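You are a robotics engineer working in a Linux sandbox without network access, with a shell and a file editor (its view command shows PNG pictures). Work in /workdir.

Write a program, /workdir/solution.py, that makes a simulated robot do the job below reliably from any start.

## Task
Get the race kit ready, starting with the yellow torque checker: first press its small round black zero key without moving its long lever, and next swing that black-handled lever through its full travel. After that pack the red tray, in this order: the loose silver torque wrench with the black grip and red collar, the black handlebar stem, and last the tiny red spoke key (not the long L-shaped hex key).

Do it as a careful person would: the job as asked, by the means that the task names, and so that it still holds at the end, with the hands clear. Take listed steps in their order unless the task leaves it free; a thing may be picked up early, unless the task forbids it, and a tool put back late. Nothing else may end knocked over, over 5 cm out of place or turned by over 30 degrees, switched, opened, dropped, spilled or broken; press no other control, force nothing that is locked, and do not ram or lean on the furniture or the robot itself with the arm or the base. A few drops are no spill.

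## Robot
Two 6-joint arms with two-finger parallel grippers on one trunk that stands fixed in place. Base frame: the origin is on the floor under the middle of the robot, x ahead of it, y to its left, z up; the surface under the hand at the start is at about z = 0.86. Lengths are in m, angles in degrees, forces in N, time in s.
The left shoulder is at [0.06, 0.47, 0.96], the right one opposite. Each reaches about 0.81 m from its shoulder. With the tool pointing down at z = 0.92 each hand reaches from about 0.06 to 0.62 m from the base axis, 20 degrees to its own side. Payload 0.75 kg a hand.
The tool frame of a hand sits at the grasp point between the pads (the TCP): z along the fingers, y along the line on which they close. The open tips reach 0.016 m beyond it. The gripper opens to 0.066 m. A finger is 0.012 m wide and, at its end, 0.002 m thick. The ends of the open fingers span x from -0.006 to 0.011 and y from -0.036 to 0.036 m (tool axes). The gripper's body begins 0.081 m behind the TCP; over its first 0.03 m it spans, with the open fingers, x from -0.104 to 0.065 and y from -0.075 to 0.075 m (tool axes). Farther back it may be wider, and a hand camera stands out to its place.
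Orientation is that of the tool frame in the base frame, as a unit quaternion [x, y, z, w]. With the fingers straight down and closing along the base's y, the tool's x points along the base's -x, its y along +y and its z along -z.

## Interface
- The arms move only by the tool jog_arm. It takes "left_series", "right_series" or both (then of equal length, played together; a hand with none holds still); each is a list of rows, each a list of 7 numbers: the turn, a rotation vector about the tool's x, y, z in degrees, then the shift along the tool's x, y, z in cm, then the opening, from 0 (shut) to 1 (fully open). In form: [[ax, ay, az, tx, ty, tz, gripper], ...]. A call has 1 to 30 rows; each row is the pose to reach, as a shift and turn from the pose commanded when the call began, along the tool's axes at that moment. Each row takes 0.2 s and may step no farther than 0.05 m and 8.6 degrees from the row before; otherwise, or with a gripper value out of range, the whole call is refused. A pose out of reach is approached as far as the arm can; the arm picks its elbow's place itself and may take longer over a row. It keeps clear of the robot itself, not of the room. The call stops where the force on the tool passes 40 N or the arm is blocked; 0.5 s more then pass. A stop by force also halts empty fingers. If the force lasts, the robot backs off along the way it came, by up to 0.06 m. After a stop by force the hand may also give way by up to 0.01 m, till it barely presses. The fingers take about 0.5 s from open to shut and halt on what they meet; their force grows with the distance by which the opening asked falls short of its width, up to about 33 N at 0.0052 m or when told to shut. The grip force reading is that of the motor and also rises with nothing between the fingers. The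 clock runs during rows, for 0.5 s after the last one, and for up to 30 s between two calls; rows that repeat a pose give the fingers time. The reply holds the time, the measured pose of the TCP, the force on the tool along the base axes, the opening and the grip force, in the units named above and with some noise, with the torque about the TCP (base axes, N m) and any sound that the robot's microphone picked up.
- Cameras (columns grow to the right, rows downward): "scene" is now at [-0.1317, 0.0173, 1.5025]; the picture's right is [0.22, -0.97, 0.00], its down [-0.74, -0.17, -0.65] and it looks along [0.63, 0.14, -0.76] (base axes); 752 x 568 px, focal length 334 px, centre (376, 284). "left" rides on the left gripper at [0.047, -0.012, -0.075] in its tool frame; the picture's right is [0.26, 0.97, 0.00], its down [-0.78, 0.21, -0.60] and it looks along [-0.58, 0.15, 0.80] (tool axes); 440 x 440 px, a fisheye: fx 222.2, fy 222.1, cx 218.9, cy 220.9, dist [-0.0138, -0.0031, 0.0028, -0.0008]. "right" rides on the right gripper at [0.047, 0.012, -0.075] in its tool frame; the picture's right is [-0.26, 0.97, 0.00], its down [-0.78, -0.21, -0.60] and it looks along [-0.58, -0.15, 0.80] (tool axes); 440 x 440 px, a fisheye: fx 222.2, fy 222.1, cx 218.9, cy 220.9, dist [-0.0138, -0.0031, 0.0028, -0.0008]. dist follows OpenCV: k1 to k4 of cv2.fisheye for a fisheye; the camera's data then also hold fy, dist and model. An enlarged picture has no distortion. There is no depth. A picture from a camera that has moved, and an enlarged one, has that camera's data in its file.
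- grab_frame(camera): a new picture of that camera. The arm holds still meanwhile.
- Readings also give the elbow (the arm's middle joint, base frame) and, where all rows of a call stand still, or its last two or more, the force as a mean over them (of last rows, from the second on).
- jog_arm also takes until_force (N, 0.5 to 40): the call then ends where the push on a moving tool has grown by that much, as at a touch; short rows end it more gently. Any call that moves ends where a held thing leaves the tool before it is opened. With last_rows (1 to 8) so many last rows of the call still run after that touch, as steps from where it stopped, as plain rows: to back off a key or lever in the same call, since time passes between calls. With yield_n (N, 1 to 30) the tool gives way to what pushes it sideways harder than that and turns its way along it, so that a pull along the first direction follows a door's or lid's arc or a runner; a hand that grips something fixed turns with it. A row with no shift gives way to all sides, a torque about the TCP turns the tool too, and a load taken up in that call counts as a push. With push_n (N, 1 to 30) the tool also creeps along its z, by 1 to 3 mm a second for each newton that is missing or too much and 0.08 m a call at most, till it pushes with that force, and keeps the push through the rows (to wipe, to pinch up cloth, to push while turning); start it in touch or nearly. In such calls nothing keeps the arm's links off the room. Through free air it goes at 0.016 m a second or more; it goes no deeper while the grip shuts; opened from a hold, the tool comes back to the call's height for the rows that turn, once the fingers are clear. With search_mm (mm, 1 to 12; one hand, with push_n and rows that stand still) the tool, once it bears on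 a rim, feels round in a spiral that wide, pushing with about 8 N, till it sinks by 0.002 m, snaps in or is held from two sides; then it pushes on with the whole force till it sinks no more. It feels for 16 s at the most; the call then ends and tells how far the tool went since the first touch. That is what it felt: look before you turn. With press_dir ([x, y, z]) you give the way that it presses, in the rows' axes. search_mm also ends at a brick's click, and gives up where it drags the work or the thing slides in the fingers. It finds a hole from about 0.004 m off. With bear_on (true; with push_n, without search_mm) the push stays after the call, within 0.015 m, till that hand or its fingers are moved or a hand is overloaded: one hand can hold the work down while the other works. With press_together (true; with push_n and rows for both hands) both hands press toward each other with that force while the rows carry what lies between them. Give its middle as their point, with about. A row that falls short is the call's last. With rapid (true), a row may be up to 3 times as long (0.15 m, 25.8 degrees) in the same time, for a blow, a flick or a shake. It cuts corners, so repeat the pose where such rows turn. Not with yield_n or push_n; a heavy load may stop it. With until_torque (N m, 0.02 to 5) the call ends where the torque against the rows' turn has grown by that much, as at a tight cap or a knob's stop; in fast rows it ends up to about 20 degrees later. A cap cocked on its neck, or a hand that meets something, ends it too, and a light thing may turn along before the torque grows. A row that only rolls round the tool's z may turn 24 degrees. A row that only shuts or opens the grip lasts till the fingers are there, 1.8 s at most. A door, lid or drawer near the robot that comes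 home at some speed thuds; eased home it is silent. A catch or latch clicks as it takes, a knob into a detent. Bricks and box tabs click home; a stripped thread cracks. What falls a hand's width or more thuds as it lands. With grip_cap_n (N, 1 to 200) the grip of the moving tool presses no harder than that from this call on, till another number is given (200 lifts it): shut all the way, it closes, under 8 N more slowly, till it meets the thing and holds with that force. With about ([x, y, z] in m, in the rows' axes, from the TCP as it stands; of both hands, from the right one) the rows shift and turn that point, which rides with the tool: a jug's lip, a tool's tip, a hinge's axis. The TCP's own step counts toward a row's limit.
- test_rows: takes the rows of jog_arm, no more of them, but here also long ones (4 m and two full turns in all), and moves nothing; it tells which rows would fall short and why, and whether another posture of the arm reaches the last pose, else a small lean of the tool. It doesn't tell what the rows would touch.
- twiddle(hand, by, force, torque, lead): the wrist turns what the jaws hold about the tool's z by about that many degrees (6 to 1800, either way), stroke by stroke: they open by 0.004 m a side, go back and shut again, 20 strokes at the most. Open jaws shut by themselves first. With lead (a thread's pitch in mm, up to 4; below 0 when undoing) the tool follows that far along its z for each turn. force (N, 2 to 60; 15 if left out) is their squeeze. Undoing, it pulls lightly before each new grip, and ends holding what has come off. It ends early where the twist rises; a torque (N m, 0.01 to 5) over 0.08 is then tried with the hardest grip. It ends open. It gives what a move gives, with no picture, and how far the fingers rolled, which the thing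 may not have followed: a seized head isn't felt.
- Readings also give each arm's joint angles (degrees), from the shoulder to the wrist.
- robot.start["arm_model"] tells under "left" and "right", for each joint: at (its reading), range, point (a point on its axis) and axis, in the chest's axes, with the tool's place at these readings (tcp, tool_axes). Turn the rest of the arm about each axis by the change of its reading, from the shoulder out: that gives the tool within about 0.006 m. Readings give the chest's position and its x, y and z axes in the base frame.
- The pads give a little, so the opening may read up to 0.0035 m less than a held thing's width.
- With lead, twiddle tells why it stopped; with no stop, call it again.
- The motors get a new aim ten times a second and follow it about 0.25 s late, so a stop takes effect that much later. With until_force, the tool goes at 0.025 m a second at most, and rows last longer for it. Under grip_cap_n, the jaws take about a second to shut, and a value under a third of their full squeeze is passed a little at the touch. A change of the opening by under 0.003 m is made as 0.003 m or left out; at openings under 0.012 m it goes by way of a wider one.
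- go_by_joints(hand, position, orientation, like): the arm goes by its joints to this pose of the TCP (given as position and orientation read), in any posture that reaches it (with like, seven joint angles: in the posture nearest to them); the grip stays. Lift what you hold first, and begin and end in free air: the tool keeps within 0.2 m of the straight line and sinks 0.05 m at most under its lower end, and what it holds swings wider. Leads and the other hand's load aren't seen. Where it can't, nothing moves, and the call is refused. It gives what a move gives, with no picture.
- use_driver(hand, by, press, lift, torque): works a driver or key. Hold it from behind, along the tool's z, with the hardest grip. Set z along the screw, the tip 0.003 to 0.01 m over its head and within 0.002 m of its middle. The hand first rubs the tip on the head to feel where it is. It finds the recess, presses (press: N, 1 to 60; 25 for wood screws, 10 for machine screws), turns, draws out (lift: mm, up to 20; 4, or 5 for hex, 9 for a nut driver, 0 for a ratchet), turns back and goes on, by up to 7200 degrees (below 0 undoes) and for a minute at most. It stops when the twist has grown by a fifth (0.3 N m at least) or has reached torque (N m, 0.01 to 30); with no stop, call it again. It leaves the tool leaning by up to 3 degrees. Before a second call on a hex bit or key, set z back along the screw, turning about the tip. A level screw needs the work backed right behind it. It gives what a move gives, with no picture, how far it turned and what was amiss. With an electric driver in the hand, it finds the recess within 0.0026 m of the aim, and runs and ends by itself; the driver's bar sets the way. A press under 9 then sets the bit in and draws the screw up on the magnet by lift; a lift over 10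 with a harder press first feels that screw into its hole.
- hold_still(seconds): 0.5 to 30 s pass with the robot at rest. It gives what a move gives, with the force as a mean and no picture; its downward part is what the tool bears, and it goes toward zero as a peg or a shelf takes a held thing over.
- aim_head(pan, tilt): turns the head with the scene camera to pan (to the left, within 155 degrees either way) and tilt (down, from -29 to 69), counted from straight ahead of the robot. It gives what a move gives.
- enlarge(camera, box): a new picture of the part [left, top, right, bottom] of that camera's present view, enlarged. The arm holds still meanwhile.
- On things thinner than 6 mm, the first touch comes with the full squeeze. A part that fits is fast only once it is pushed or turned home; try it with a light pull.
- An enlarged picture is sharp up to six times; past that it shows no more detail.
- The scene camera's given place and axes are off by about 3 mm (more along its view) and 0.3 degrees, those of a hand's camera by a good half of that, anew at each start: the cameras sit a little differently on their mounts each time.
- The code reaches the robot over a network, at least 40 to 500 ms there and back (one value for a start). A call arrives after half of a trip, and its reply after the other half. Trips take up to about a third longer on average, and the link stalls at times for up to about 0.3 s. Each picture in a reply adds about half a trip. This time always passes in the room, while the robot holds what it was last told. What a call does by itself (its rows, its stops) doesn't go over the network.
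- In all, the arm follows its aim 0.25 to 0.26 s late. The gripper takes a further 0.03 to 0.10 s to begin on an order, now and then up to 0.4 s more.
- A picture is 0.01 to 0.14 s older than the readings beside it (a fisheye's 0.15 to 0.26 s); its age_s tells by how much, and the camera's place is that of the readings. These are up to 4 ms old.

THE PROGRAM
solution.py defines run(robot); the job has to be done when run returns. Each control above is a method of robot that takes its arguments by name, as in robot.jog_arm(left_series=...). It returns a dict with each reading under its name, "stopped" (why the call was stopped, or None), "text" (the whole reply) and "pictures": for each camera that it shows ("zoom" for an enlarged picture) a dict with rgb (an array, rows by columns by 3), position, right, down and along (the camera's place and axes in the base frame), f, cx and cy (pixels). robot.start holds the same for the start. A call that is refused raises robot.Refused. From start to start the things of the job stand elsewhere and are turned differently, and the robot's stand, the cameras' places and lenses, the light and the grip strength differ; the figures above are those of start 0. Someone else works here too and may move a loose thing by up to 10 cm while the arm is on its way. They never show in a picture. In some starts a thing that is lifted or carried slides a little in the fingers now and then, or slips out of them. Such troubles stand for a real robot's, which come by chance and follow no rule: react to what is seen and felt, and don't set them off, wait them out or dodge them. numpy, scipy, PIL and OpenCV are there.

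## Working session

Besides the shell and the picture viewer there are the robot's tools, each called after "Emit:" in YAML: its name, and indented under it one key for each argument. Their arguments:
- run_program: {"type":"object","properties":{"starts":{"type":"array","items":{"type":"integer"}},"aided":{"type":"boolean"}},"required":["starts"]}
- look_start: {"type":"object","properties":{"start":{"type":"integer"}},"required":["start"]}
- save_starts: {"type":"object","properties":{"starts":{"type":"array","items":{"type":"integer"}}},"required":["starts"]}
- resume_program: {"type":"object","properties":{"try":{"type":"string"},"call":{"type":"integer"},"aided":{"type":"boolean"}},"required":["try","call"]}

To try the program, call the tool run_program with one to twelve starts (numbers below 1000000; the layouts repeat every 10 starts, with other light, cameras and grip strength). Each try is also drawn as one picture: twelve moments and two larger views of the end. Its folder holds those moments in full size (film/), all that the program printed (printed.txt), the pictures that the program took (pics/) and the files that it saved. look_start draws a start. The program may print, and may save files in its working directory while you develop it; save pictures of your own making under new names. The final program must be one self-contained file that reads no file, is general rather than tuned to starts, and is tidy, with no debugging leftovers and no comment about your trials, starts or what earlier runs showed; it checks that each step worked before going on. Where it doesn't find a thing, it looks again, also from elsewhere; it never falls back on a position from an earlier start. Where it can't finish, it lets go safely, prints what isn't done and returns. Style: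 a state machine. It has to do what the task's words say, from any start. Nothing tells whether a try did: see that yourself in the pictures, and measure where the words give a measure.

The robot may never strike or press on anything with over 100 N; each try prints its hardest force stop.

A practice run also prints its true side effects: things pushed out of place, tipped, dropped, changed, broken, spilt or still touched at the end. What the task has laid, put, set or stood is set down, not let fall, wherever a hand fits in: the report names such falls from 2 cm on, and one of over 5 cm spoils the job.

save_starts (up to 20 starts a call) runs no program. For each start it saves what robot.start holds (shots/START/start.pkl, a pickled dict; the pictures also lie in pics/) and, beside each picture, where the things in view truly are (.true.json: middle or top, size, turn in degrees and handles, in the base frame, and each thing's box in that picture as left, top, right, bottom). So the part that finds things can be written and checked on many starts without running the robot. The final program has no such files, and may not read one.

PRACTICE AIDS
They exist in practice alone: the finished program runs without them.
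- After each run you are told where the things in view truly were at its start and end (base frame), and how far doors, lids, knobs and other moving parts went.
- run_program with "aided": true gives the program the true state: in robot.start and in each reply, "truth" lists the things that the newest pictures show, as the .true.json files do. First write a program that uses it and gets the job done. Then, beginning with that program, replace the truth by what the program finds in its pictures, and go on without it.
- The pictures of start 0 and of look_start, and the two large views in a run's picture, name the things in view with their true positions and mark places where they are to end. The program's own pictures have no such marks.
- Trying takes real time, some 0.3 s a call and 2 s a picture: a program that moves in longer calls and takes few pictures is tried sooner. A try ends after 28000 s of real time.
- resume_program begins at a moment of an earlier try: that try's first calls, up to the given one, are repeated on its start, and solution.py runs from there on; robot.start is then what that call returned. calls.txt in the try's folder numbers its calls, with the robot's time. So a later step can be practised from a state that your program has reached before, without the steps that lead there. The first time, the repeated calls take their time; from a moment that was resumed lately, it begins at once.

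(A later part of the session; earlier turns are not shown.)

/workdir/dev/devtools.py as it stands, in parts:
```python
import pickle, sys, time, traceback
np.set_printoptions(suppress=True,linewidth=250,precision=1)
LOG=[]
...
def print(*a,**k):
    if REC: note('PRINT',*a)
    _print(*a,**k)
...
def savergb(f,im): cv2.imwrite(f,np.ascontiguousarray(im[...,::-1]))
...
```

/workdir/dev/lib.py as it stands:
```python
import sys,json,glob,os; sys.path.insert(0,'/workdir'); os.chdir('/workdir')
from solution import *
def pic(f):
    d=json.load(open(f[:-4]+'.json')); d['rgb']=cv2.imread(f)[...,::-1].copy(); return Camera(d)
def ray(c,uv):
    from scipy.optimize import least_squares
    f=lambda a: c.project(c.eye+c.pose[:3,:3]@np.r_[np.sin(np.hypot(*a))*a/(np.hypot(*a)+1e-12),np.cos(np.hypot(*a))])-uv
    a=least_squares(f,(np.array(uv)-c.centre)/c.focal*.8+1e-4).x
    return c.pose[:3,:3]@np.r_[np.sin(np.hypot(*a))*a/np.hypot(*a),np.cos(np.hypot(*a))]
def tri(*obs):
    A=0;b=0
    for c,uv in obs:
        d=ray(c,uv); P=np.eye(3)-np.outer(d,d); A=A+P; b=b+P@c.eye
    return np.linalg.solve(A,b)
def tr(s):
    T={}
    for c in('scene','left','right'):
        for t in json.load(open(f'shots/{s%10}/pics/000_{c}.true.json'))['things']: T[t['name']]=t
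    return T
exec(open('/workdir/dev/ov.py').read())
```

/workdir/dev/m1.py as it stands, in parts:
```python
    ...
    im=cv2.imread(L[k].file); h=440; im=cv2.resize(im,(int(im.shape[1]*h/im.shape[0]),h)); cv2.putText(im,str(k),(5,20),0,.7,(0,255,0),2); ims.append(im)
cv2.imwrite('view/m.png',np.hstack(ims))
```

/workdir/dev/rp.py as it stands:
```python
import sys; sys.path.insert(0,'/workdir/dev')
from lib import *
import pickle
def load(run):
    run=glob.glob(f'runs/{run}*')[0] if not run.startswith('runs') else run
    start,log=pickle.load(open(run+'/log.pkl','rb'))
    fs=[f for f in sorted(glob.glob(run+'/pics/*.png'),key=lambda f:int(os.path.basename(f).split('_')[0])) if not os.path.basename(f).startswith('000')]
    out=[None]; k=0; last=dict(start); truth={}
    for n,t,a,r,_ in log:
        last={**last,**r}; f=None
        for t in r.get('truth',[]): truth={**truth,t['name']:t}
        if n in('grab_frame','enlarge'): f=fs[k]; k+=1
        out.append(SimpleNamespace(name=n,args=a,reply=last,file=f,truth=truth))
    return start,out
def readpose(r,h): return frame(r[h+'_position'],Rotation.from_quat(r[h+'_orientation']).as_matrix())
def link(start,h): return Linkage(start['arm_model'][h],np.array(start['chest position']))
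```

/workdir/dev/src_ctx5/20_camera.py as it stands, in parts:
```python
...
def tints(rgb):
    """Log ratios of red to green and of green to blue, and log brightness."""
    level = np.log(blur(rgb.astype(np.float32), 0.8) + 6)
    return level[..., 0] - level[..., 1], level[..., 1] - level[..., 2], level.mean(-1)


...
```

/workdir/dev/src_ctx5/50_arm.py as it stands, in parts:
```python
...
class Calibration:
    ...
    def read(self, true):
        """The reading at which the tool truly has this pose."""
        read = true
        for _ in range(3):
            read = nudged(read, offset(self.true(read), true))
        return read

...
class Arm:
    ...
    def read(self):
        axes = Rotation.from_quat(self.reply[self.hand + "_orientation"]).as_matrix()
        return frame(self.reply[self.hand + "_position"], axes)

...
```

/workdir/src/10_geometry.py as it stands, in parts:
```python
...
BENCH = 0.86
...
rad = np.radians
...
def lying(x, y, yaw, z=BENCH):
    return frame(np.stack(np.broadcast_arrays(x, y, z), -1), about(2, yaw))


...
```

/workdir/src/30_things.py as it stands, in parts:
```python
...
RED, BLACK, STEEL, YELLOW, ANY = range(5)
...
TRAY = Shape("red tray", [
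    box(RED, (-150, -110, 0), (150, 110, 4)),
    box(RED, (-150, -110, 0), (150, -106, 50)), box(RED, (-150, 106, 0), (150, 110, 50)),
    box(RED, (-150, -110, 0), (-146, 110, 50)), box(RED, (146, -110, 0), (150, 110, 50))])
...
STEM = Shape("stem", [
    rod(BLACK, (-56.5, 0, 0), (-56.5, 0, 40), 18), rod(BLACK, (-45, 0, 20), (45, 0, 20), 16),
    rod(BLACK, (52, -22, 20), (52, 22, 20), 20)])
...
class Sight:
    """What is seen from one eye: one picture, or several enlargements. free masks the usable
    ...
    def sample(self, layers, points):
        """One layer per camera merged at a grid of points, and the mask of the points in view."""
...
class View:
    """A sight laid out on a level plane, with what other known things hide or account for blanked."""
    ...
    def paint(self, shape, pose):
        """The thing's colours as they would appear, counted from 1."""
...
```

Emit:
run_program:
  starts: [78,69,63,64,66,67]
  aided: true

```text
start 78: the program ran to its end; ended at 863 s after 478 calls; force stops 0; side effects: stem was let fall 5 cm into its place; picture: runs/015_start78/film.png
truly, at the start (base frame, m): torque checker zero key middle [0.53, -0.128, 0.925], slid to -0.0 (shut 0.0, open 0.004); torque checker lever middle [0.585, -0.218, 0.945], turned to 0.0 degrees (shut 0.0, open 30.0); torque wrench middle [0.342, -0.248, 0.876], turned 100.0 degrees; race tray top [0.382, 0.146, 0.864], turned 92.0 degrees; stem middle [0.595, 0.059, 0.88], turned 120.0 degrees; spoke key middle [0.532, -0.229, 0.866], turned -40.0 degrees; microfibre cloth middle [0.358, -0.093, 0.861], its own corners [[0.285, -0.014, 0.861], [0.281, -0.161, 0.864], [0.428, -0.169, 0.861], [0.432, -0.022, 0.863]], 100% lying open; brake pad middle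 [0.6, 0.41, 0.862], turned -90.0 degrees; red race tray middle [0.382, 0.146, 0.885], turned 92.0 degrees
truly, at the end (base frame, m): torque checker zero key middle [0.53, -0.128, 0.925], slid to -0.0 (shut 0.0, open 0.004); torque checker lever middle [0.585, -0.218, 0.945], turned to 0.1 degrees (shut 0.0, open 30.0); torque wrench middle [0.335, 0.137, 0.88], turned -88.0 degrees; race tray top [0.398, 0.137, 0.864], turned 93.0 degrees; stem middle [0.546, 0.142, 0.91], turned 161.0 degrees; spoke key middle [0.532, -0.229, 0.866], turned -40.0 degrees
truly, parts that move: torque checker zero key slides from 0 (shut) to 4 (open) mm: -0 at the start, -0 to 4 on the way, -0 at the end; torque checker lever turns from 0 (shut) to 30 (open) degrees: 0 at the start, 0 to 30 on the way, 0.1 at the end; chains drawer slides from 0 (shut) to 470 (open) mm: 0 at the start, 0 to 0 on the way, 0 at the end; cassettes drawer slides from 0 (shut) to 470 (open) mm: 0 at the start, 0 to 0 on the way, 0 at the end; chainrings drawer slides from 0 (shut) to 470 (open) mm: 0 at the start, 0 to 0 on the way, 0 at the end; thickness gauge plunger slides from 0 (shut) to 45 (open) mm: -0 at the start, -0 to -0 on the way, -0 at the end; scale tare key slides from 0 (shut) to 4 (open) mm: -0 at the start, -0 to -0 on the way, -0 at the end
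carry: the torque wrench is not in the fingers
grasp: the torque wrench is not where it was
grasp: the torque wrench is not where it was
inspect: the torque wrench does not come to rest where it should
carry: the stem is not in the fingers
grasp: the stem is not where it was
grasp: the stem is not where it was
grasp: the stem is not where it was
grasp: the stem is not where it was
grasp: the stem is not where it was
grasp: the stem is not where it was
grasp: the stem is not where it was
grasp: the stem is not where it was
grasp: the stem is not where it was
grasp: the stem is not where it was
Not done: pack the stem; pack the spoke key

start 69: the program ran to its end; ended at 522 s after 403 calls; force stops 0; side effects: st wrench was dropped, not set down; stem was dropped, not set down; torque wrench was let fall 6 cm into its place; stem was let fall 7 cm into its place; picture: runs/015_start69/film.png
truly, at the start (base frame, m): torque checker zero key middle [0.48, -0.078, 0.925], slid to -0.0 (shut 0.0, open 0.004); torque checker lever middle [0.535, -0.168, 0.945], turned to 0.0 degrees (shut 0.0, open 30.0); torque wrench middle [0.375, -0.237, 0.876], turned 105.0 degrees; race tray top [0.347, 0.241, 0.864], turned 4.0 degrees; stem middle [0.526, 0.077, 0.88], turned 176.0 degrees; spoke key middle [0.453, -0.142, 0.866], turned -95.0 degrees; microfibre cloth middle [0.308, -0.043, 0.861], its own corners [[0.235, 0.036, 0.861], [0.231, -0.111, 0.863], [0.378, -0.119, 0.861], [0.382, 0.028, 0.863]], 100% lying open; red race tray middle [0.347, 0.241, 0.885], turned 4.0 degrees
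truly, at the end (base frame, m): torque checker zero key middle [0.48, -0.078, 0.925], slid to -0.0 (shut 0.0, open 0.004); torque checker lever middle [0.535, -0.168, 0.945], turned to 0.0 degrees (shut 0.0, open 30.0); torque wrench middle [0.35, 0.281, 0.88], turned -178.0 degrees; race tray top [0.35, 0.24, 0.864], turned 5.0 degrees; stem middle [0.403, 0.213, 0.885], turned 170.0 degrees; spoke key middle [0.275, 0.201, 0.871], turned -55.0 degrees; red race tray middle [0.35, 0.24, 0.885], turned 5.0 degrees; clamped wheel middle [0.5, -0.76, 1.27], turned to 0.0 degrees (shut 0.0, open 360.0); brake pad middle [0.55, 0.46, 0.862], turned -90.0 degrees; hex key middle [0.571, 0.315, 0.869], turned -80.0 degrees
truly, parts that move: torque checker zero key slides from 0 (shut) to 4 (open) mm: -0 at the start, -0 to 4 on the way, -0 at the end; torque checker lever turns from 0 (shut) to 30 (open) degrees: 0 at the start, 0 to 30 on the way, 0 at the end; clamped wheel turns from 0 (shut) to 360 (open) degrees: 0 at the start, 0 to 0 on the way, 0 at the end; chains drawer slides from 0 (shut) to 470 (open) mm: 0 at the start, 0 to 0 on the way, 0 at the end; scale tare key slides from 0 (shut) to 4 (open) mm: -0 at the start, -0 to -0 on the way, -0 at the end; cassettes drawer slides from 0 (shut) to 470 (open) mm: 0 at the start, 0 to 0 on the way, 0 at the end; thickness gauge plunger slides from 0 (shut) to 45 (open) mm: -0 at the start, -0 to -0 on the way, -0 at the end
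carry: the torque wrench is not in the fingers
carry: the stem is not in the fingers
carry: the spoke key is not in the fingers
The race kit is ready.

start 63: the program ran to its end; ended at 589 s after 379 calls; force stops 0; side effects: stem was dropped, not set down; spoke key was dropped, not set down; stem was let fall 8 cm into its place; spoke key was let fall 8 cm into its place; picture: runs/015_start63/film.png
truly, at the start (base frame, m): torque checker zero key middle [0.48, -0.078, 0.925], slid to -0.0 (shut 0.0, open 0.004); torque checker lever middle [0.535, -0.168, 0.945], turned to 0.0 degrees (shut 0.0, open 30.0); torque wrench middle [0.284, -0.177, 0.876], turned 108.0 degrees; race tray top [0.36, 0.2, 0.864], turned 0.0 degrees; stem middle [0.535, 0.059, 0.88], turned 0.0 degrees; spoke key middle [0.472, -0.147, 0.866], turned -94.0 degrees; microfibre cloth middle [0.308, -0.043, 0.861], its own corners [[0.235, 0.036, 0.861], [0.231, -0.111, 0.864], [0.378, -0.119, 0.861], [0.382, 0.028, 0.863]], 100% lying open; brake pad middle [0.55, 0.46, 0.862], turned -90.0 degrees; red race tray middle [0.36, 0.2, 0.885], turned 0.0 degrees; hex key middle [0.571, 0.315, 0.869], turned -80.0 degrees; brake pad middle [0.6, 0.51, 0.862], turned -60.0 degrees
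truly, at the end (base frame, m): torque checker zero key middle [0.48, -0.078, 0.925], slid to -0.0 (shut 0.0, open 0.004); torque checker lever middle [0.535, -0.168, 0.945], turned to 0.1 degrees (shut 0.0, open 30.0); torque wrench middle [0.361, 0.242, 0.88], turned -177.0 degrees; race tray top [0.357, 0.199, 0.864], turned 0.0 degrees; stem middle [0.406, 0.183, 0.885], turned -2.0 degrees; spoke key middle [0.279, 0.137, 0.871], turned 90.0 degrees; red race tray middle [0.357, 0.199, 0.885], turned 0.0 degrees; clamped wheel middle [0.5, -0.76, 1.27], turned to 0.0 degrees (shut 0.0, open 360.0); brake pad middle [0.55, 0.46, 0.862], turned -90.0 degrees; hex key middle [0.571, 0.315, 0.869], turned -80.0 degrees
truly, parts that move: torque checker zero key slides from 0 (shut) to 4 (open) mm: -0 at the start, -0 to 4 on the way, -0 at the end; torque checker lever turns from 0 (shut) to 30 (open) degrees: 0 at the start, 0 to 30 on the way, 0.1 at the end; clamped wheel turns from 0 (shut) to 360 (open) degrees: 0 at the start, 0 to 0 on the way, 0 at the end; chains drawer slides from 0 (shut) to 470 (open) mm: 0 at the start, 0 to 0 on the way, 0 at the end; scale tare key slides from 0 (shut) to 4 (open) mm: -0 at the start, -0 to -0 on the way, -0 at the end; cassettes drawer slides from 0 (shut) to 470 (open) mm: 0 at the start, 0 to 0 on the way, 0 at the end; thickness gauge plunger slides from 0 (shut) to 45 (open) mm: -0 at the start, -0 to -0 on the way, -0 at the end
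carry: the torque wrench is not in the fingers
carry: the stem is not in the fingers
grasp: the stem is not where it was
grasp: the stem is not where it was
carry: the spoke key is not in the fingers
The race kit is ready.

start 64: the program ran to its end; ended at 361 s after 265 calls; force stops 0; side effects: st wrench was dropped, not set down; stem was dropped, not set down; torque wrench was let fall 7 cm into its place; stem was let fall 8 cm into its place; picture: runs/015_start64/film.png
truly, at the start (base frame, m): torque checker zero key middle [0.48, -0.078, 0.925], slid to -0.0 (shut 0.0, open 0.004); torque checker lever middle [0.535, -0.168, 0.945], turned to 0.0 degrees (shut 0.0, open 30.0); torque wrench middle [0.3, -0.241, 0.876], turned 90.0 degrees; race tray top [0.36, 0.2, 0.864], turned 0.0 degrees; stem middle [0.535, 0.059, 0.88], turned 0.0 degrees; spoke key middle [0.4, -0.1, 0.867], turned 0.0 degrees; red race tray middle [0.36, 0.2, 0.885], turned 0.0 degrees; microfibre cloth middle [0.308, -0.043, 0.861], its own corners [[0.235, 0.036, 0.861], [0.231, -0.111, 0.863], [0.378, -0.119, 0.861], [0.382, 0.028, 0.863]], 100% lying open
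truly, at the end (base frame, m): torque checker zero key middle [0.48, -0.078, 0.925], slid to -0.0 (shut 0.0, open 0.004); torque checker lever middle [0.535, -0.168, 0.945], turned to 0.0 degrees (shut 0.0, open 30.0); torque wrench middle [0.358, 0.219, 0.88], turned 180.0 degrees; race tray top [0.357, 0.197, 0.864], turned 3.0 degrees; stem middle [0.491, 0.058, 0.884], turned -2.0 degrees; spoke key middle [0.4, -0.1, 0.867], turned 0.0 degrees; red race tray middle [0.357, 0.197, 0.885], turned 3.0 degrees; clamped wheel middle [0.5, -0.76, 1.27], turned to 0.0 degrees (shut 0.0, open 360.0); brake pad middle [0.55, 0.46, 0.862], turned -90.0 degrees; hex key middle [0.571, 0.315, 0.869], turned -80.0 degrees
truly, parts that move: torque checker zero key slides from 0 (shut) to 4 (open) mm: -0 at the start, -0 to 4 on the way, -0 at the end; torque checker lever turns from 0 (shut) to 30 (open) degrees: 0 at the start, 0 to 30 on the way, 0 at the end; clamped wheel turns from 0 (shut) to 360 (open) degrees: 0 at the start, 0 to 0 on the way, 0 at the end; chains drawer slides from 0 (shut) to 470 (open) mm: 0 at the start, 0 to 0 on the way, 0 at the end; scale tare key slides from 0 (shut) to 4 (open) mm: -0 at the start, -0 to -0 on the way, -0 at the end; cassettes drawer slides from 0 (shut) to 470 (open) mm: 0 at the start, 0 to 0 on the way, 0 at the end; thickness gauge plunger slides from 0 (shut) to 45 (open) mm: -0 at the start, -0 to -0 on the way, -0 at the end
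carry: the torque wrench is not in the fingers
carry: the stem is not in the fingers
approach: no hand can take the stem where it lies
approach: no hand can take the stem where it lies
approach: no hand can take the stem where it lies
approach: no hand can take the stem where it lies
approach: no hand can take the stem where it lies
approach: no hand can take the stem where it lies
approach: no hand can take the stem where it lies
approach: no hand can take the stem where it lies
approach: no hand can take the stem where it lies
approach: no hand can take the stem where it lies
Not done: pack the stem; pack the spoke key

start 66: the program ran to its end; ended at 599 s after 411 calls; force stops 0; side effects: spoke key was dropped, not set down; spoke key was let fall 8 cm into its place; picture: runs/015_start66/film.png
truly, at the start (base frame, m): torque checker zero key middle [0.48, -0.078, 0.925], slid to -0.0 (shut 0.0, open 0.004); torque checker lever middle [0.535, -0.168, 0.945], turned to 0.0 degrees (shut 0.0, open 30.0); torque wrench middle [0.375, -0.178, 0.875], turned -173.0 degrees; race tray top [0.36, 0.2, 0.864], turned 0.0 degrees; stem middle [0.535, 0.059, 0.88], turned 0.0 degrees; spoke key middle [0.397, 0.005, 0.867], turned -125.0 degrees; microfibre cloth middle [0.308, -0.043, 0.861], its own corners [[0.235, 0.036, 0.861], [0.231, -0.111, 0.863], [0.378, -0.119, 0.861], [0.382, 0.028, 0.863]], 100% lying open; red race tray middle [0.36, 0.2, 0.885], turned 0.0 degrees
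truly, at the end (base frame, m): torque checker zero key middle [0.48, -0.078, 0.925], slid to -0.0 (shut 0.0, open 0.004); torque checker lever middle [0.535, -0.168, 0.945], turned to 0.1 degrees (shut 0.0, open 30.0); torque wrench middle [0.366, 0.251, 0.88], turned -178.0 degrees; race tray top [0.364, 0.205, 0.864], turned 2.0 degrees; stem middle [0.399, 0.19, 0.885], turned 4.0 degrees; spoke key middle [0.285, 0.152, 0.871], turned -133.0 degrees; clamped wheel middle [0.5, -0.76, 1.27], turned to 0.0 degrees (shut 0.0, open 360.0); red race tray middle [0.364, 0.206, 0.885], turned 2.0 degrees; brake pad middle [0.55, 0.46, 0.862], turned -90.0 degrees; hex key middle [0.571, 0.315, 0.869], turned -80.0 degrees
truly, parts that move: torque checker zero key slides from 0 (shut) to 4 (open) mm: -0 at the start, -0 to 4 on the way, -0 at the end; torque checker lever turns from 0 (shut) to 30 (open) degrees: 0 at the start, 0 to 30 on the way, 0.1 at the end; clamped wheel turns from 0 (shut) to 360 (open) degrees: 0 at the start, 0 to 0 on the way, 0 at the end; chains drawer slides from 0 (shut) to 470 (open) mm: 0 at the start, 0 to 0 on the way, 0 at the end; scale tare key slides from 0 (shut) to 4 (open) mm: -0 at the start, -0 to -0 on the way, -0 at the end; cassettes drawer slides from 0 (shut) to 470 (open) mm: 0 at the start, 0 to 0 on the way, 0 at the end; thickness gauge plunger slides from 0 (shut) to 45 (open) mm: -0 at the start, -0 to -0 on the way, -0 at the end
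carry: the torque wrench is not in the fingers
grasp: the stem is not in the fingers
carry: the stem is not in the fingers
carry: the spoke key is not in the fingers
grasp: the fingers do not get round the spoke key
The race kit is ready.

start 67: the program ran to its end; ended at 357 s after 257 calls; force stops 0; side effects: stem was dropped, not set down; stem was let fall 10 cm into its place; picture: runs/015_start67/film.png
truly, at the start (base frame, m): torque checker zero key middle [0.48, -0.078, 0.925], slid to -0.0 (shut 0.0, open 0.004); torque checker lever middle [0.535, -0.168, 0.945], turned to 0.0 degrees (shut 0.0, open 30.0); torque wrench middle [0.39, -0.259, 0.875], turned -176.0 degrees; race tray top [0.36, 0.2, 0.864], turned 0.0 degrees; stem middle [0.535, 0.059, 0.88], turned 0.0 degrees; spoke key middle [0.412, -0.194, 0.866], turned 28.0 degrees; microfibre cloth middle [0.308, -0.043, 0.861], its own corners [[0.235, 0.036, 0.861], [0.231, -0.111, 0.863], [0.378, -0.119, 0.861], [0.382, 0.028, 0.863]], 100% lying open; brake pad middle [0.55, 0.46, 0.862], turned -90.0 degrees; red race tray middle [0.36, 0.2, 0.885], turned 0.0 degrees; hex key middle [0.571, 0.315, 0.869], turned -80.0 degrees; brake pad middle [0.6, 0.51, 0.862], turned -60.0 degrees
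truly, at the end (base frame, m): torque checker zero key middle [0.48, -0.078, 0.925], slid to -0.0 (shut 0.0, open 0.004); torque checker lever middle [0.535, -0.168, 0.945], turned to 0.1 degrees (shut 0.0, open 30.0); torque wrench middle [0.369, 0.246, 0.88], turned -177.0 degrees; race tray top [0.361, 0.2, 0.864], turned 0.0 degrees; stem middle [0.47, 0.05, 0.886], turned 6.0 degrees; spoke key middle [0.412, -0.194, 0.866], turned 27.0 degrees; red race tray middle [0.361, 0.2, 0.885], turned 0.0 degrees; clamped wheel middle [0.5, -0.76, 1.27], turned to 0.0 degrees (shut 0.0, open 360.0); brake pad middle [0.55, 0.46, 0.862], turned -90.0 degrees; hex key middle [0.571, 0.315, 0.869], turned -80.0 degrees
truly, parts that move: torque checker zero key slides from 0 (shut) to 4 (open) mm: -0 at the start, -0 to 4 on the way, -0 at the end; torque checker lever turns from 0 (shut) to 30 (open) degrees: 0 at the start, 0 to 30 on the way, 0.1 at the end; clamped wheel turns from 0 (shut) to 360 (open) degrees: 0 at the start, 0 to 0 on the way, 0 at the end; chains drawer slides from 0 (shut) to 470 (open) mm: 0 at the start, 0 to 0 on the way, 0 at the end; scale tare key slides from 0 (shut) to 4 (open) mm: -0 at the start, -0 to -0 on the way, -0 at the end; cassettes drawer slides from 0 (shut) to 470 (open) mm: 0 at the start, 0 to 0 on the way, 0 at the end; thickness gauge plunger slides from 0 (shut) to 45 (open) mm: -0 at the start, -0 to -0 on the way, -0 at the end
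carry: the torque wrench is not in the fingers
carry: the stem is not in the fingers
approach: no hand can take the stem where it lies
approach: no hand can take the stem where it lies
approach: no hand can take the stem where it lies
approach: no hand can take the stem where it lies
approach: no hand can take the stem where it lies
approach: no hand can take the stem where it lies
approach: no hand can take the stem where it lies
approach: no hand can take the stem where it lies
approach: no hand can take the stem where it lies
approach: no hand can take the stem where it lies
Not done: pack the stem; pack the spoke key
```

```bash
cd /workdir; grep -E "(found stem|fit stem|found wrench|fit wrench|PLAN|PRINT)" runs/015_start78/log.txt | sed 's/ spare .*//' | cut -c1-170 | sed -n '6,62p'
```

```text
#90 fit wrench [339.8 -251.7 860.] yaw 100.4 tilt 0.0 q0.58 v1.00 moved [-2.5 2.2 0.] [0. 0. 0.6] truth err [-2.2 -3.7 -3.5] yaw 100.0 tilt 0
#96 fit wrench [339.9 -252.7 860.] yaw 100.6 tilt 0.0 q0.66 v1.00 moved [-2.4 1.2 0.] [0. 0. 0.8] truth err [-2.1 -4.7 -3.5] yaw 100.0 tilt 0
#108 fit wrench [341.4 -256. 938.4] yaw 99.4 tilt 0.9 q0.77 v0.66 moved [-0.2 0.1 4.2] [-0.8 -0.1 -0.] truth err [-1.7 -4.9 0.9] yaw 100.0 tilt 1
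PRINT TEST DROP wrench share 0.87
PRINT carry: the wrench is not in the fingers
#115 found wrench [356. 102.6 864.] yaw 108.7 tilt 0.0 q0.60 v0.96 truth err [19. 0.6 -26.5] yaw 101.0 tilt 10
#115 found stem [593.7 56. 860.] yaw 120.5 tilt 0.0 q0.94 v1.00 truth err [-0.6 -4.1 0.] yaw 120.0 tilt 0
#115 PLAN wrench left tray cost 1.9 tilt0 roll0 open 46
#119 fit wrench [377.9 78.6 864.] yaw 106.3 tilt 0.0 q0.09 v0.74 moved [21.8 -24. 0.] [0. 0. -2.4] truth err [40.9 -23.4 -26.5] yaw 101.0 tilt 10
PRINT grasp: the wrench is not where it was
#126 found wrench [315.5 94.7 914.9] yaw 116.0 tilt 8.4 q0.64 v0.94 truth err [-20.6 -8.9 24.3] yaw 101.0 tilt 10
#126 found stem [593.6 56. 860.] yaw 120.1 tilt 0.0 q0.93 v1.00 truth err [-0.8 -4.1 0.] yaw 120.0 tilt 0
#126 PLAN wrench left tray cost 2.4 tilt0 roll-0 open 46
#130 fit wrench [296.8 68.4 914.9] yaw 125.8 tilt 8.4 q0.37 v0.74 moved [-18.8 -26.4 0.] [-0. -0. 9.8] truth err [-39.1 -35.1 24.3] yaw 101.0 tilt 10
PRINT grasp: the wrench is not where it was
#134 found wrench [336.2 96.3 888.8] yaw 101.2 tilt 10.2 q0.65 v0.95 truth err [-1.2 -3.5 -1.9] yaw 101.0 tilt 10
#134 found stem [593.7 55.7 860.] yaw 120.0 tilt 0.0 q0.93 v1.00 truth err [-0.7 -4.4 0.] yaw 120.0 tilt 0
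#134 PLAN wrench left tray cost 2.0 tilt14 roll-0 open 46
#138 fit wrench [336.2 95.8 888.8] yaw 100.8 tilt 10.2 q0.67 v0.85 moved [-0. -0.5 0.] [-0. -0. -0.3] truth err [-1.2 -4. -1.9] yaw 101.0 tilt 10
#144 fit wrench [337.1 93.9 888.8] yaw 101.2 tilt 10.2 q0.67 v0.78 moved [0.9 -2.4 0.] [0. 0. 0.] truth err [-0.3 -5.9 -1.9] yaw 101.0 tilt 10
#155 fit wrench [338.1 95.7 963.7] yaw 101.1 tilt 9.7 q0.64 v0.80 moved [-0.3 1.7 3.6] [-0.7 -0.1 0.] truth err [-1.2 -4.2 0.] yaw 101.0 tilt 10
#159 fit wrench [395.9 138.9 944.6] yaw 89.8 tilt 0.4 q0.66 v0.80 moved [0. 1.8 0.6] [0.4 -0. 0.] truth err [-1.2 -3. 0.1] yaw 90.0 tilt 1
#171 fit wrench [394.2 134.9 934.2] yaw 89.2 tilt 0.9 q0.63 v0.80 moved [0. -0.5 1.] [0.1 -0. -0.] truth err [-1.6 -3.3 0.7] yaw 89.0 tilt 2
#176 fit wrench [414.1 140.4 943.6] yaw -90.9 tilt 0.3 q0.62 v0.79 moved [0. 2. -2.6] [0.6 -0. 0.] truth err [0. -4.6 -0.9] yaw -91.0 tilt 2
#189 fit wrench [414.2 133.3 941.1] yaw -90.7 tilt 0.3 q0.62 v0.80 moved [-0. -0.4 0.7] [-0.2 0. 0.] truth err [0.2 -4.8 -0.4] yaw -91.0 tilt 2
#193 fit wrench [332.8 136.6 939.9] yaw -85.4 tilt 0.8 q0.64 v0.75 moved [-0.1 1.2 -1.4] [0.6 0. 0.] truth err [-0.3 -3.5 -1.6] yaw -86.0 tilt 2
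PRINT inspect: the wrench does not come to rest where it should
#225 found wrench [339.5 96.1 888.1] yaw 100.5 tilt 11.0 q0.64 v0.96 truth err [0. -3.6 -2.7] yaw 101.0 tilt 10
#225 found stem [593.5 55.7 860.] yaw 120.6 tilt 0.0 q0.93 v1.00 truth err [-0.8 -4.4 0.] yaw 120.0 tilt 0
#225 PLAN wrench left tray cost 2.0 tilt16 roll7 open 46
#229 fit wrench [340.9 94.6 888.1] yaw 101.0 tilt 11.0 q0.67 v0.82 moved [1.4 -1.5 0.] [0. 0. 0.5] truth err [1.4 -5.1 -2.7] yaw 101.0 tilt 10
#236 fit wrench [341.6 93.7 888.1] yaw 100.9 tilt 11.0 q0.67 v0.77 moved [2.1 -2.4 0.] [-0. 0. 0.5] truth err [2.1 -6. -2.7] yaw 101.0 tilt 10
#246 fit wrench [343.1 94. 959.9] yaw 101.1 tilt 9.8 q0.65 v0.75 moved [-0.7 1.1 3.8] [0.2 0. 0.] truth err [-0.3 -4.9 -0.8] yaw 101.0 tilt 10
#250 fit wrench [439.3 135.8 949.9] yaw 89.0 tilt 0.6 q0.72 v0.77 moved [-0.2 2.2 1.9] [0.2 -0. 0.] truth err [-1.7 -3.1 1.4] yaw 89.0 tilt 1
#265 fit wrench [440.2 134.1 944.3] yaw 88.5 tilt 0.9 q0.69 v0.77 moved [-0. 0.7 0.3] [-0.2 0. -0.] truth err [-1.7 -3.1 0.8] yaw 88.0 tilt 1
#270 fit wrench [393.3 136.1 941.4] yaw -91.3 tilt 0.8 q0.62 v0.87 moved [-0.2 2.8 -2.3] [0.6 -0. -0.1] truth err [-0.8 -4.9 -0.1] yaw -91.0 tilt 0
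#282 fit wrench [392.4 135. 936.] yaw -91.1 tilt 0.6 q0.63 v0.87 moved [0. 0.1 0.4] [-0. 0. 0.] truth err [-0.5 -5.1 -0.5] yaw -91.0 tilt 1
#286 fit wrench [326.6 129.6 935.7] yaw -88.6 tilt 0.3 q0.67 v0.84 moved [-0.1 0. -0.5] [-0. -0. 0.] truth err [-0.4 -4.5 -0.8] yaw -89.0 tilt 0
#301 found wrench [336.3 132.7 864.] yaw -88.2 tilt 0.0 q0.62 v0.98 truth err [1.3 -4.3 -3.5] yaw -88.0 tilt 0
#301 found stem [593. 55.5 860.] yaw 121.2 tilt 0.0 q0.92 v0.95 truth err [-1.3 -4.6 0.] yaw 120.0 tilt 0
#301 PLAN stem left tray cost 4.7 tilt38 roll-12 open 64
#305 fit stem [592.7 57.6 860.] yaw 118.8 tilt 0.0 q0.91 v1.00 moved [-0.3 2.1 0.] [0. 0. -2.4] truth err [-1.7 -2.5 0.] yaw 120.0 tilt 0
#313 fit stem [593.4 57. 860.] yaw 119.3 tilt 0.0 q0.88 v1.00 moved [0.4 1.5 0.] [0. 0. -1.9] truth err [-1. -3.1 0.] yaw 120.0 tilt 0
#325 fit stem [562.6 103.6 938.] yaw 122.2 tilt 12.5 q0.88 v0.84 moved [0.7 0.6 4.1] [-2.5 -1.6 0.6] truth err [-0.5 -4.6 0.5] yaw 124.0 tilt 6
PRINT TEST DROP stem share 0.61
PRINT carry: the stem is not in the fingers
#332 found wrench [336.3 132.2 864.] yaw -88.2 tilt 0.0 q0.62 v0.98 truth err [1.3 -4.8 -3.5] yaw -88.0 tilt 0
#335 found stem [241.1 -318.2 860.] yaw 96.0 tilt 0.0 q0.59 v0.56 truth err [-304.8 -461.4 -30.] yaw 161.0 tilt 27
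#336 PLAN stem right tray cost 4.5 tilt40 roll-4 open 64
#340 fit stem [214.6 -315.6 860.] yaw 89.7 tilt 0.0 q0.61 v0.99 moved [-26.5 2.6 0.] [0. 0. -6.3] truth err [-331.4 -458.8 -30.] yaw 161.0 tilt 27
PRINT grasp: the stem is not where it was
#347 found wrench [336.3 132.7 864.] yaw -88.2 tilt 0.0 q0.62 v0.98 truth err [1.3 -4.3 -3.5] yaw -88.0 tilt 0
#350 found stem [241.3 -317.5 860.] yaw 96.0 tilt 0.0 q0.59 v0.56 truth err [-304.6 -460.7 -30.] yaw 161.0 tilt 27
#351 PLAN stem right tray cost 4.8 tilt41 roll12 open 64
#355 fit stem [218.8 -330.7 860.] yaw 91.5 tilt 0.0 q0.60 v1.00 moved [-22.5 -13.2 0.] [0. 0. -4.5] truth err [-327.2 -473.9 -30.] yaw 161.0 tilt 27
PRINT grasp: the stem is not where it was
#362 found wrench [336.3 132.2 864.] yaw -88.2 tilt 0.0 q0.62 v0.98 truth err [1.3 -4.8 -3.5] yaw -88.0 tilt 0
```

```bash
cd /workdir && for s in 64 67; do grep -E "(found stem|found red|found checker)" runs/015_start$s/log.txt | tail -3 | cut -c1-170; done; grep -E "found stem|fit stem" runs/015_start63/log.txt | tail -14 | cut -c1-170
```

```text
#265 found checker [541.3 -38.7 860.] yaw -0.2 tilt 0.0 q0.78 v1.00 
#265 found red tray [360.4 200.1 860.] yaw 3.2 tilt 0.0 q0.92 v1.00 truth err [3.4 3.1 0.] yaw 3.0 tilt 0
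#265 found stem [501.2 60.7 860.] yaw -1.1 tilt 0.0 q0.85 v1.00 truth err [9. 2.8 -4.] yaw -2.0 tilt 14
#257 found checker [543.9 -43.6 860.] yaw 0.2 tilt 0.0 q0.79 v1.00 
#257 found red tray [367. 196. 860.] yaw 0.0 tilt 0.0 q0.91 v1.00 truth err [6. -4. 0.] yaw 0.0 tilt 0
#257 found stem [482.5 46.7 860.] yaw 8.4 tilt 0.0 q0.89 v1.00 truth err [11.2 -3.5 -6.] yaw 6.0 tilt 166
#184 fit stem [518.6 44.2 930.7] yaw -7.1 tilt 19.6 q0.76 v0.96 moved [3.4 1. 3.9] [0.1 0.7 -0.2] truth err [0.5 -5.1 -1.4] yaw -6.0 tilt 16
#192 found stem [443.8 177.5 864.] yaw -2.6 tilt 0.0 q0.63 v0.86 truth err [28.5 0.5 -1.] yaw -1.0 tilt 0
#196 fit stem [414. 172.6 864.] yaw -0.6 tilt 0.0 q0.77 v0.96 moved [-29.8 -4.9 0.] [0. 0. 2.1] truth err [-1.3 -4.4 -1.] yaw -1.0 tilt 0
#203 found stem [442.8 177.5 864.] yaw -2.6 tilt 0.0 q0.63 v0.87 truth err [27.5 0.5 -1.] yaw -1.0 tilt 0
#208 fit stem [411.7 174.2 864.] yaw -0.2 tilt 0.0 q0.65 v1.00 moved [-31.1 -3.2 0.] [0. 0. 2.5] truth err [-3.6 -2.8 -1.] yaw -1.0 tilt 0
#216 found stem [412.3 173.2 875.2] yaw 0.0 tilt 17.1 q0.65 v1.00 truth err [2.9 -3.9 9.7] yaw -1.0 tilt 0
#221 fit stem [397.8 171.7 875.2] yaw -2.5 tilt 17.1 q0.48 v1.00 moved [-14.5 -1.5 0.] [-0. 0. -2.5] truth err [-11.6 -5.6 9.7] yaw -1.0 tilt 0
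#228 fit stem [402.1 172.5 875.2] yaw -1.7 tilt 17.1 q0.51 v1.00 moved [-10.2 -0.8 0.] [-0. 0. -1.7] truth err [-7.3 -4.8 9.7] yaw -1.0 tilt 0
#238 fit stem [415.5 169.1 937.7] yaw 2.5 tilt 6.8 q0.71 v0.92 moved [13.9 -0.5 -9.4] [0.8 -17.5 2.1] truth err [1. -3.6 0.5] yaw 1.0 tilt 3
#242 fit stem [406.6 178.9 942.6] yaw -0.2 tilt 3.5 q0.74 v0.91 moved [-2.7 0. 0.7] [0. 3.7 -0.] truth err [-0.4 -4. 1.6] yaw -2.0 tilt 3
#261 found stem [411.1 181.2 864.] yaw 0.0 tilt 0.0 q0.63 v1.00 truth err [1.8 -3.8 -1.] yaw -1.0 tilt 0
#307 found stem [410.5 181.2 864.] yaw 0.0 tilt 0.0 q0.63 v1.00 truth err [1.2 -3.8 -1.] yaw -1.0 tilt 0
#338 found stem [409.8 181. 864.] yaw 0.0 tilt 0.0 q0.63 v1.00 truth err [0.5 -4. -1.] yaw -1.0 tilt 0
#379 found stem [406.7 179.4 864.] yaw -0.4 tilt 0.0 q0.64 v1.00 truth err [-0.5 -3.6 -1.] yaw -2.0 tilt 0
```

```bash
cd /workdir/dev && cat > m2.py <<'E'
from rp import *
import sys
ims=[]
for a in sys.argv[1:]:
    run,k=a.split(':'); start,L=load(run); k=int(k)
    while not L[k].file: k-=1
    im=cv2.imread(L[k].file); h=480; im=cv2.resize(im,(int(im.shape[1]*h/im.shape[0]),h),interpolation=cv2.INTER_AREA); cv2.putText(im,a,(5,20),0,.6,(0,255,0),2); ims.append(im)
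n=2 if len(ims)>3 else len(ims); rows=[np.hstack(ims[i:i+n]) for i in range(0,len(ims),n)]; w=max(r.shape[1] for r in rows)
cv2.imwrite('view/m.png',np.vstack([np.pad(r,((0,0),(0,w-r.shape[1]),(0,0))) for r in rows]))
E
python3 m2.py 015_start78:330 015_start63:190 015_start64:263 015_start67:255; cd ..; grep -E "^#(159|16[0-9]|17[01]) " runs/015_start78/log.txt | cut -c1-170
```

```text
#159 fit red tray [382.8 135.8 860.] yaw 92.3 tilt 0.0 q0.99 v0.80 moved [3. 0.5 0.] [0. 0. 0.] truth err [-0.2 -4.2 0.] yaw 93.0 tilt 0
#159 fit wrench [395.9 138.9 944.6] yaw 89.8 tilt 0.4 q0.66 v0.80 moved [0. 1.8 0.6] [0.4 -0. 0.] truth err [-1.2 -3. 0.1] yaw 90.0 tilt 1
#159 goal (array([396., 136.]), '89') held [8.1 0. 7.9] true in hand [10.4 1.2 -4.7] swivel left 0.0
#160 t277 set_down/descend/move l n1 pos [395. 128.2 945.4] err [-0.7 -0.1 2.4] lag [2.5 2.1 -0.6] F [1. 0. 2.6] gap 11.9 spare 104 {'lever': 0.1}
#161 t278 set_down/descend/move l n1 pos [395.6 127.4 935.6] err [-0.1 -1. 0.2] lag [1.6 0.1 -0.4] F [3. -2.3 2.9] gap 11.9 spare 106 {'lever': 0.1}
#162 t279 set_down/descend/move l n1 pos [395.8 128.2 925.2] err [0. -0.1 -0.4] lag [0.8 -1.2 -0.8] F [3.6 -2.6 3.5] gap 11.9 spare 109 {'lever': 0.1}
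#163 t280 set_down/descend/move l n1 pos [396.2 129.5 915.6] err [0.5 1.1 0.5] lag [1.4 -0.2 -0.4] F [3.1 -4. 2.4] gap 11.9 spare 115 {'lever': 0.1}
#164 t281 set_down/descend/move l n1 pos [394.5 127.8 905.7] err [-1.3 -0.5 0.1] lag [2.4 1.3 -0.4] F [3.7 -1.4 2.6] gap 11.9 spare 118 {'lever': 0.1}
#165 t282 set_down/descend/move l n1 pos [396.3 129.8 895.5] err [0.6 1.4 -0.2] lag [1. 0.5 -0.6] F [3.1 -2.3 2.4] gap 11.9 spare 120 {'lever': 0.1}
#166 t283 set_down/descend/move l n1 pos [395.3 128.4 885.1] err [-0.4 0.1 -0.4] lag [2.8 2.5 -1.1] F [4.3 -2.1 2.2] gap 11.9 spare 123 {'lever': 0.1}
#167 t284 set_down/descend/move l n1 pos [395.6 127.6 884.2] err [-0.1 -0.7 5.8] lag [2.8 1.7 4.7] F [5. -3.2 11.6] gap 11.9 spare 124 {'lever': 0.1}
#168 t286 set_down/move l n6 pos [394. 127.2 940.7] err [-1.7 -1.1 -6.6] lag [-1.6 2.6 -28.] F [-1. 0.4 -13.8] gap 11.9 spare 103 {'lever': 0.1}
#170 look matched shift [-0.1 -0.1 -0.2] [0. 0. 0.]
#171 fit red tray [383.3 134.9 860.] yaw 92.3 tilt 0.0 q0.99 v0.79 moved [3.5 -0.3 0.] [0. 0. -0.1] truth err [0.3 -5.1 0.] yaw 93.0 tilt 0
#171 fit wrench [394.2 134.9 934.2] yaw 89.2 tilt 0.9 q0.63 v0.80 moved [0. -0.5 1.] [0.1 -0. -0.] truth err [-1.6 -3.3 0.7] yaw 89.0 tilt 2
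#171 goal (array([412., 137.]), '-91') held [7.5 0. 6.8] true in hand [10. 1.6 -5.1] swivel left 0.0
```

View /workdir/view/m.png

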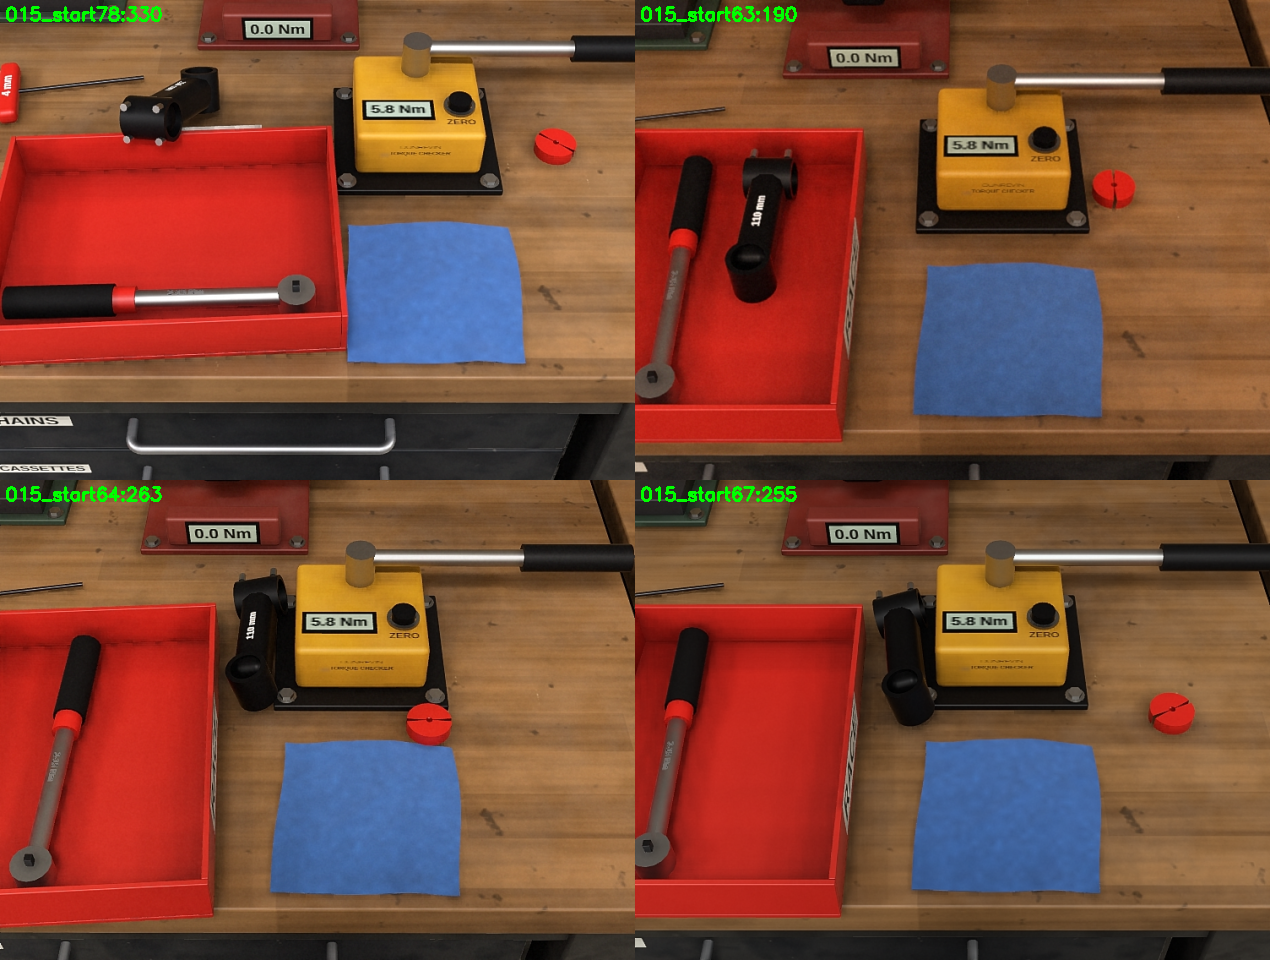

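```bash
cd /workdir/dev && cat > l1.py <<'E'
from rp import *
def survey(run,k):
    start,L=load(run)
    while not all(L[k-i].name=='enlarge' for i in range(3)): k-=1
    return [pic(L[k-i].file) for i in (2,1,0)],L[k].truth
if __name__=='__main__':
    ims=[]
    for a in sys.argv[1:]:
        run,k=a.split(':'); cams,T=survey(run,int(k)); s=Sight(cams); t=T['red race tray']; tray=lying(*t['centre'][:2],rad(t['yaw'])); st=T['stem']
        v=View(s,np.array(st['centre']),0.12,0.0007,[(TRAY,tray)])
        rgb=s.sample([c.rgb.astype(np.float32) for c in cams],v.points)[0]
        g=(v.gains[BLACK]+1)*127; im=np.hstack([np.clip(rgb*1.6,0,255),np.dstack([g]*3)]).astype(np.uint8)[::-1]
        ims.append(im)
        W,Y,Lg=tints(np.clip(rgb,0,255).astype(np.uint8)); m=v.paint(STEM,lying(*st['centre'][:2],rad(st['yaw']),BENCH+.004))>0
        print(a,'stem warm',np.percentile(W[m],[25,50,75,90]).round(2),'yellow',np.percentile(Y[m],[25,50,75]).round(2),'light',np.percentile(Lg[m],[25,50,75]).round(2))
    savergb('view/m.png',np.vstack(ims))
E
sed -i 's/precision=1/precision=2/' /dev/null; python3 -c "
import sys,numpy as np; sys.argv=['l1','015_start63:192','015_start66:411']; import lib; np.set_printoptions(precision=2); exec(open('/workdir/dev/l1.py').read())"
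```

```text
sed: couldn't edit /dev/null: not a regular file
Traceback (most recent call last):
  File "<string>", line 2, in <module>
    import sys,numpy as np; sys.argv=['l1','015_start63:192','015_start66:411']; import lib; np.set_printoptions(precision=2); exec(open('/workdir/dev/l1.py').read())
                                                                                                                               ~~~~^^^^^^^^^^^^^^^^^^^^^^^^^^^^^^^^^^^
  File "<string>", line 1, in <module>
ModuleNotFoundError: No module named 'rp'
```

View /workdir/view/m.png

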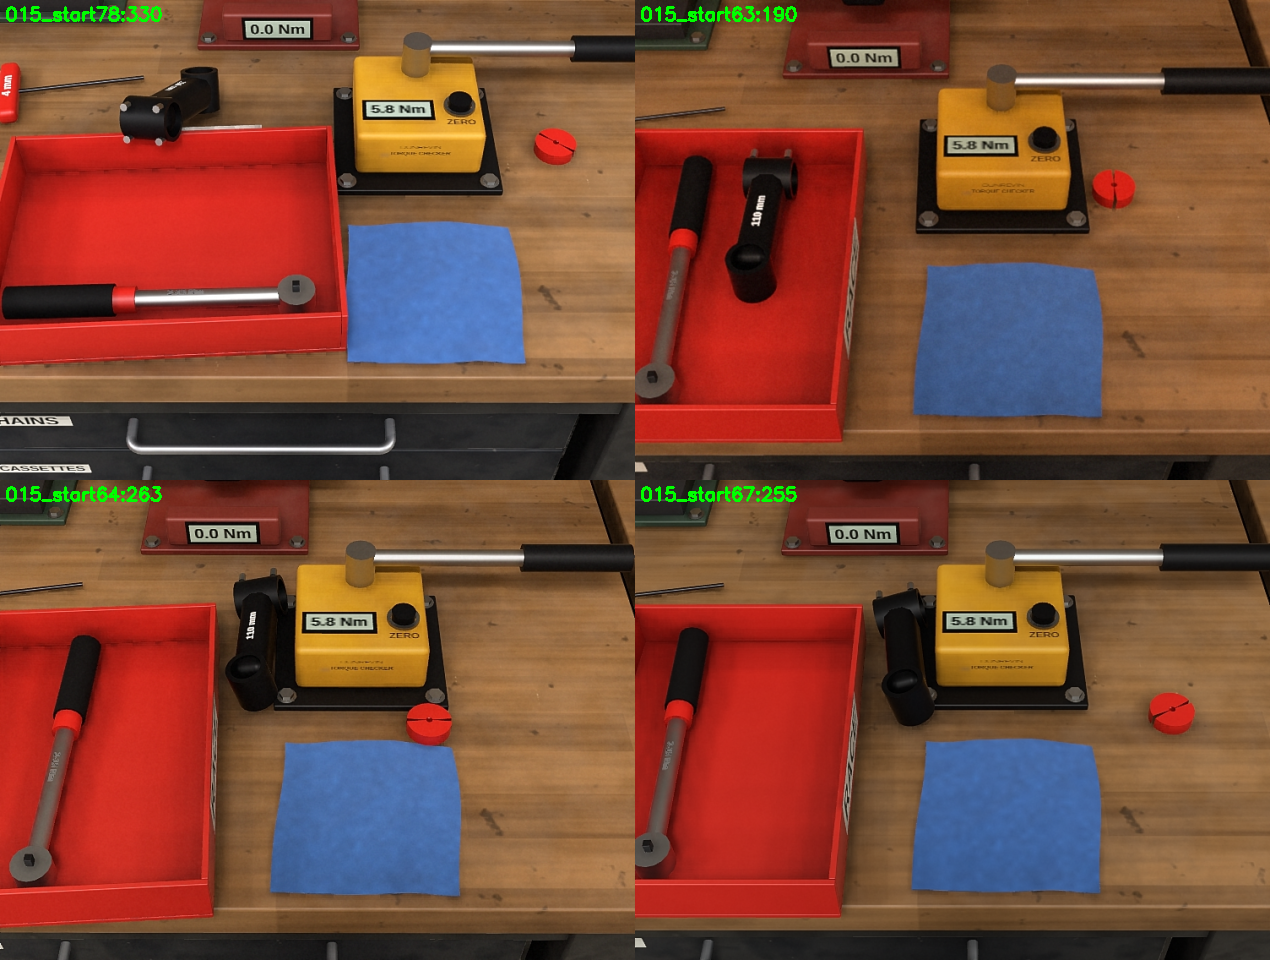

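```bash
cd /workdir/dev && sed -i "s/^if __name__=='__main__':/if __name__=='__main__':\n    np.set_printoptions(precision=2)/" l1.py && python3 l1.py 015_start63:192 015_start66:411
```

```text
015_start63:192 stem warm [0.17 0.26 0.84 1.51] yellow [0.06 0.1  0.16] light [2.88 3.   3.49]
015_start66:411 stem warm [0.15 0.21 0.82 1.4 ] yellow [0.05 0.07 0.11] light [2.78 2.91 3.18]
```

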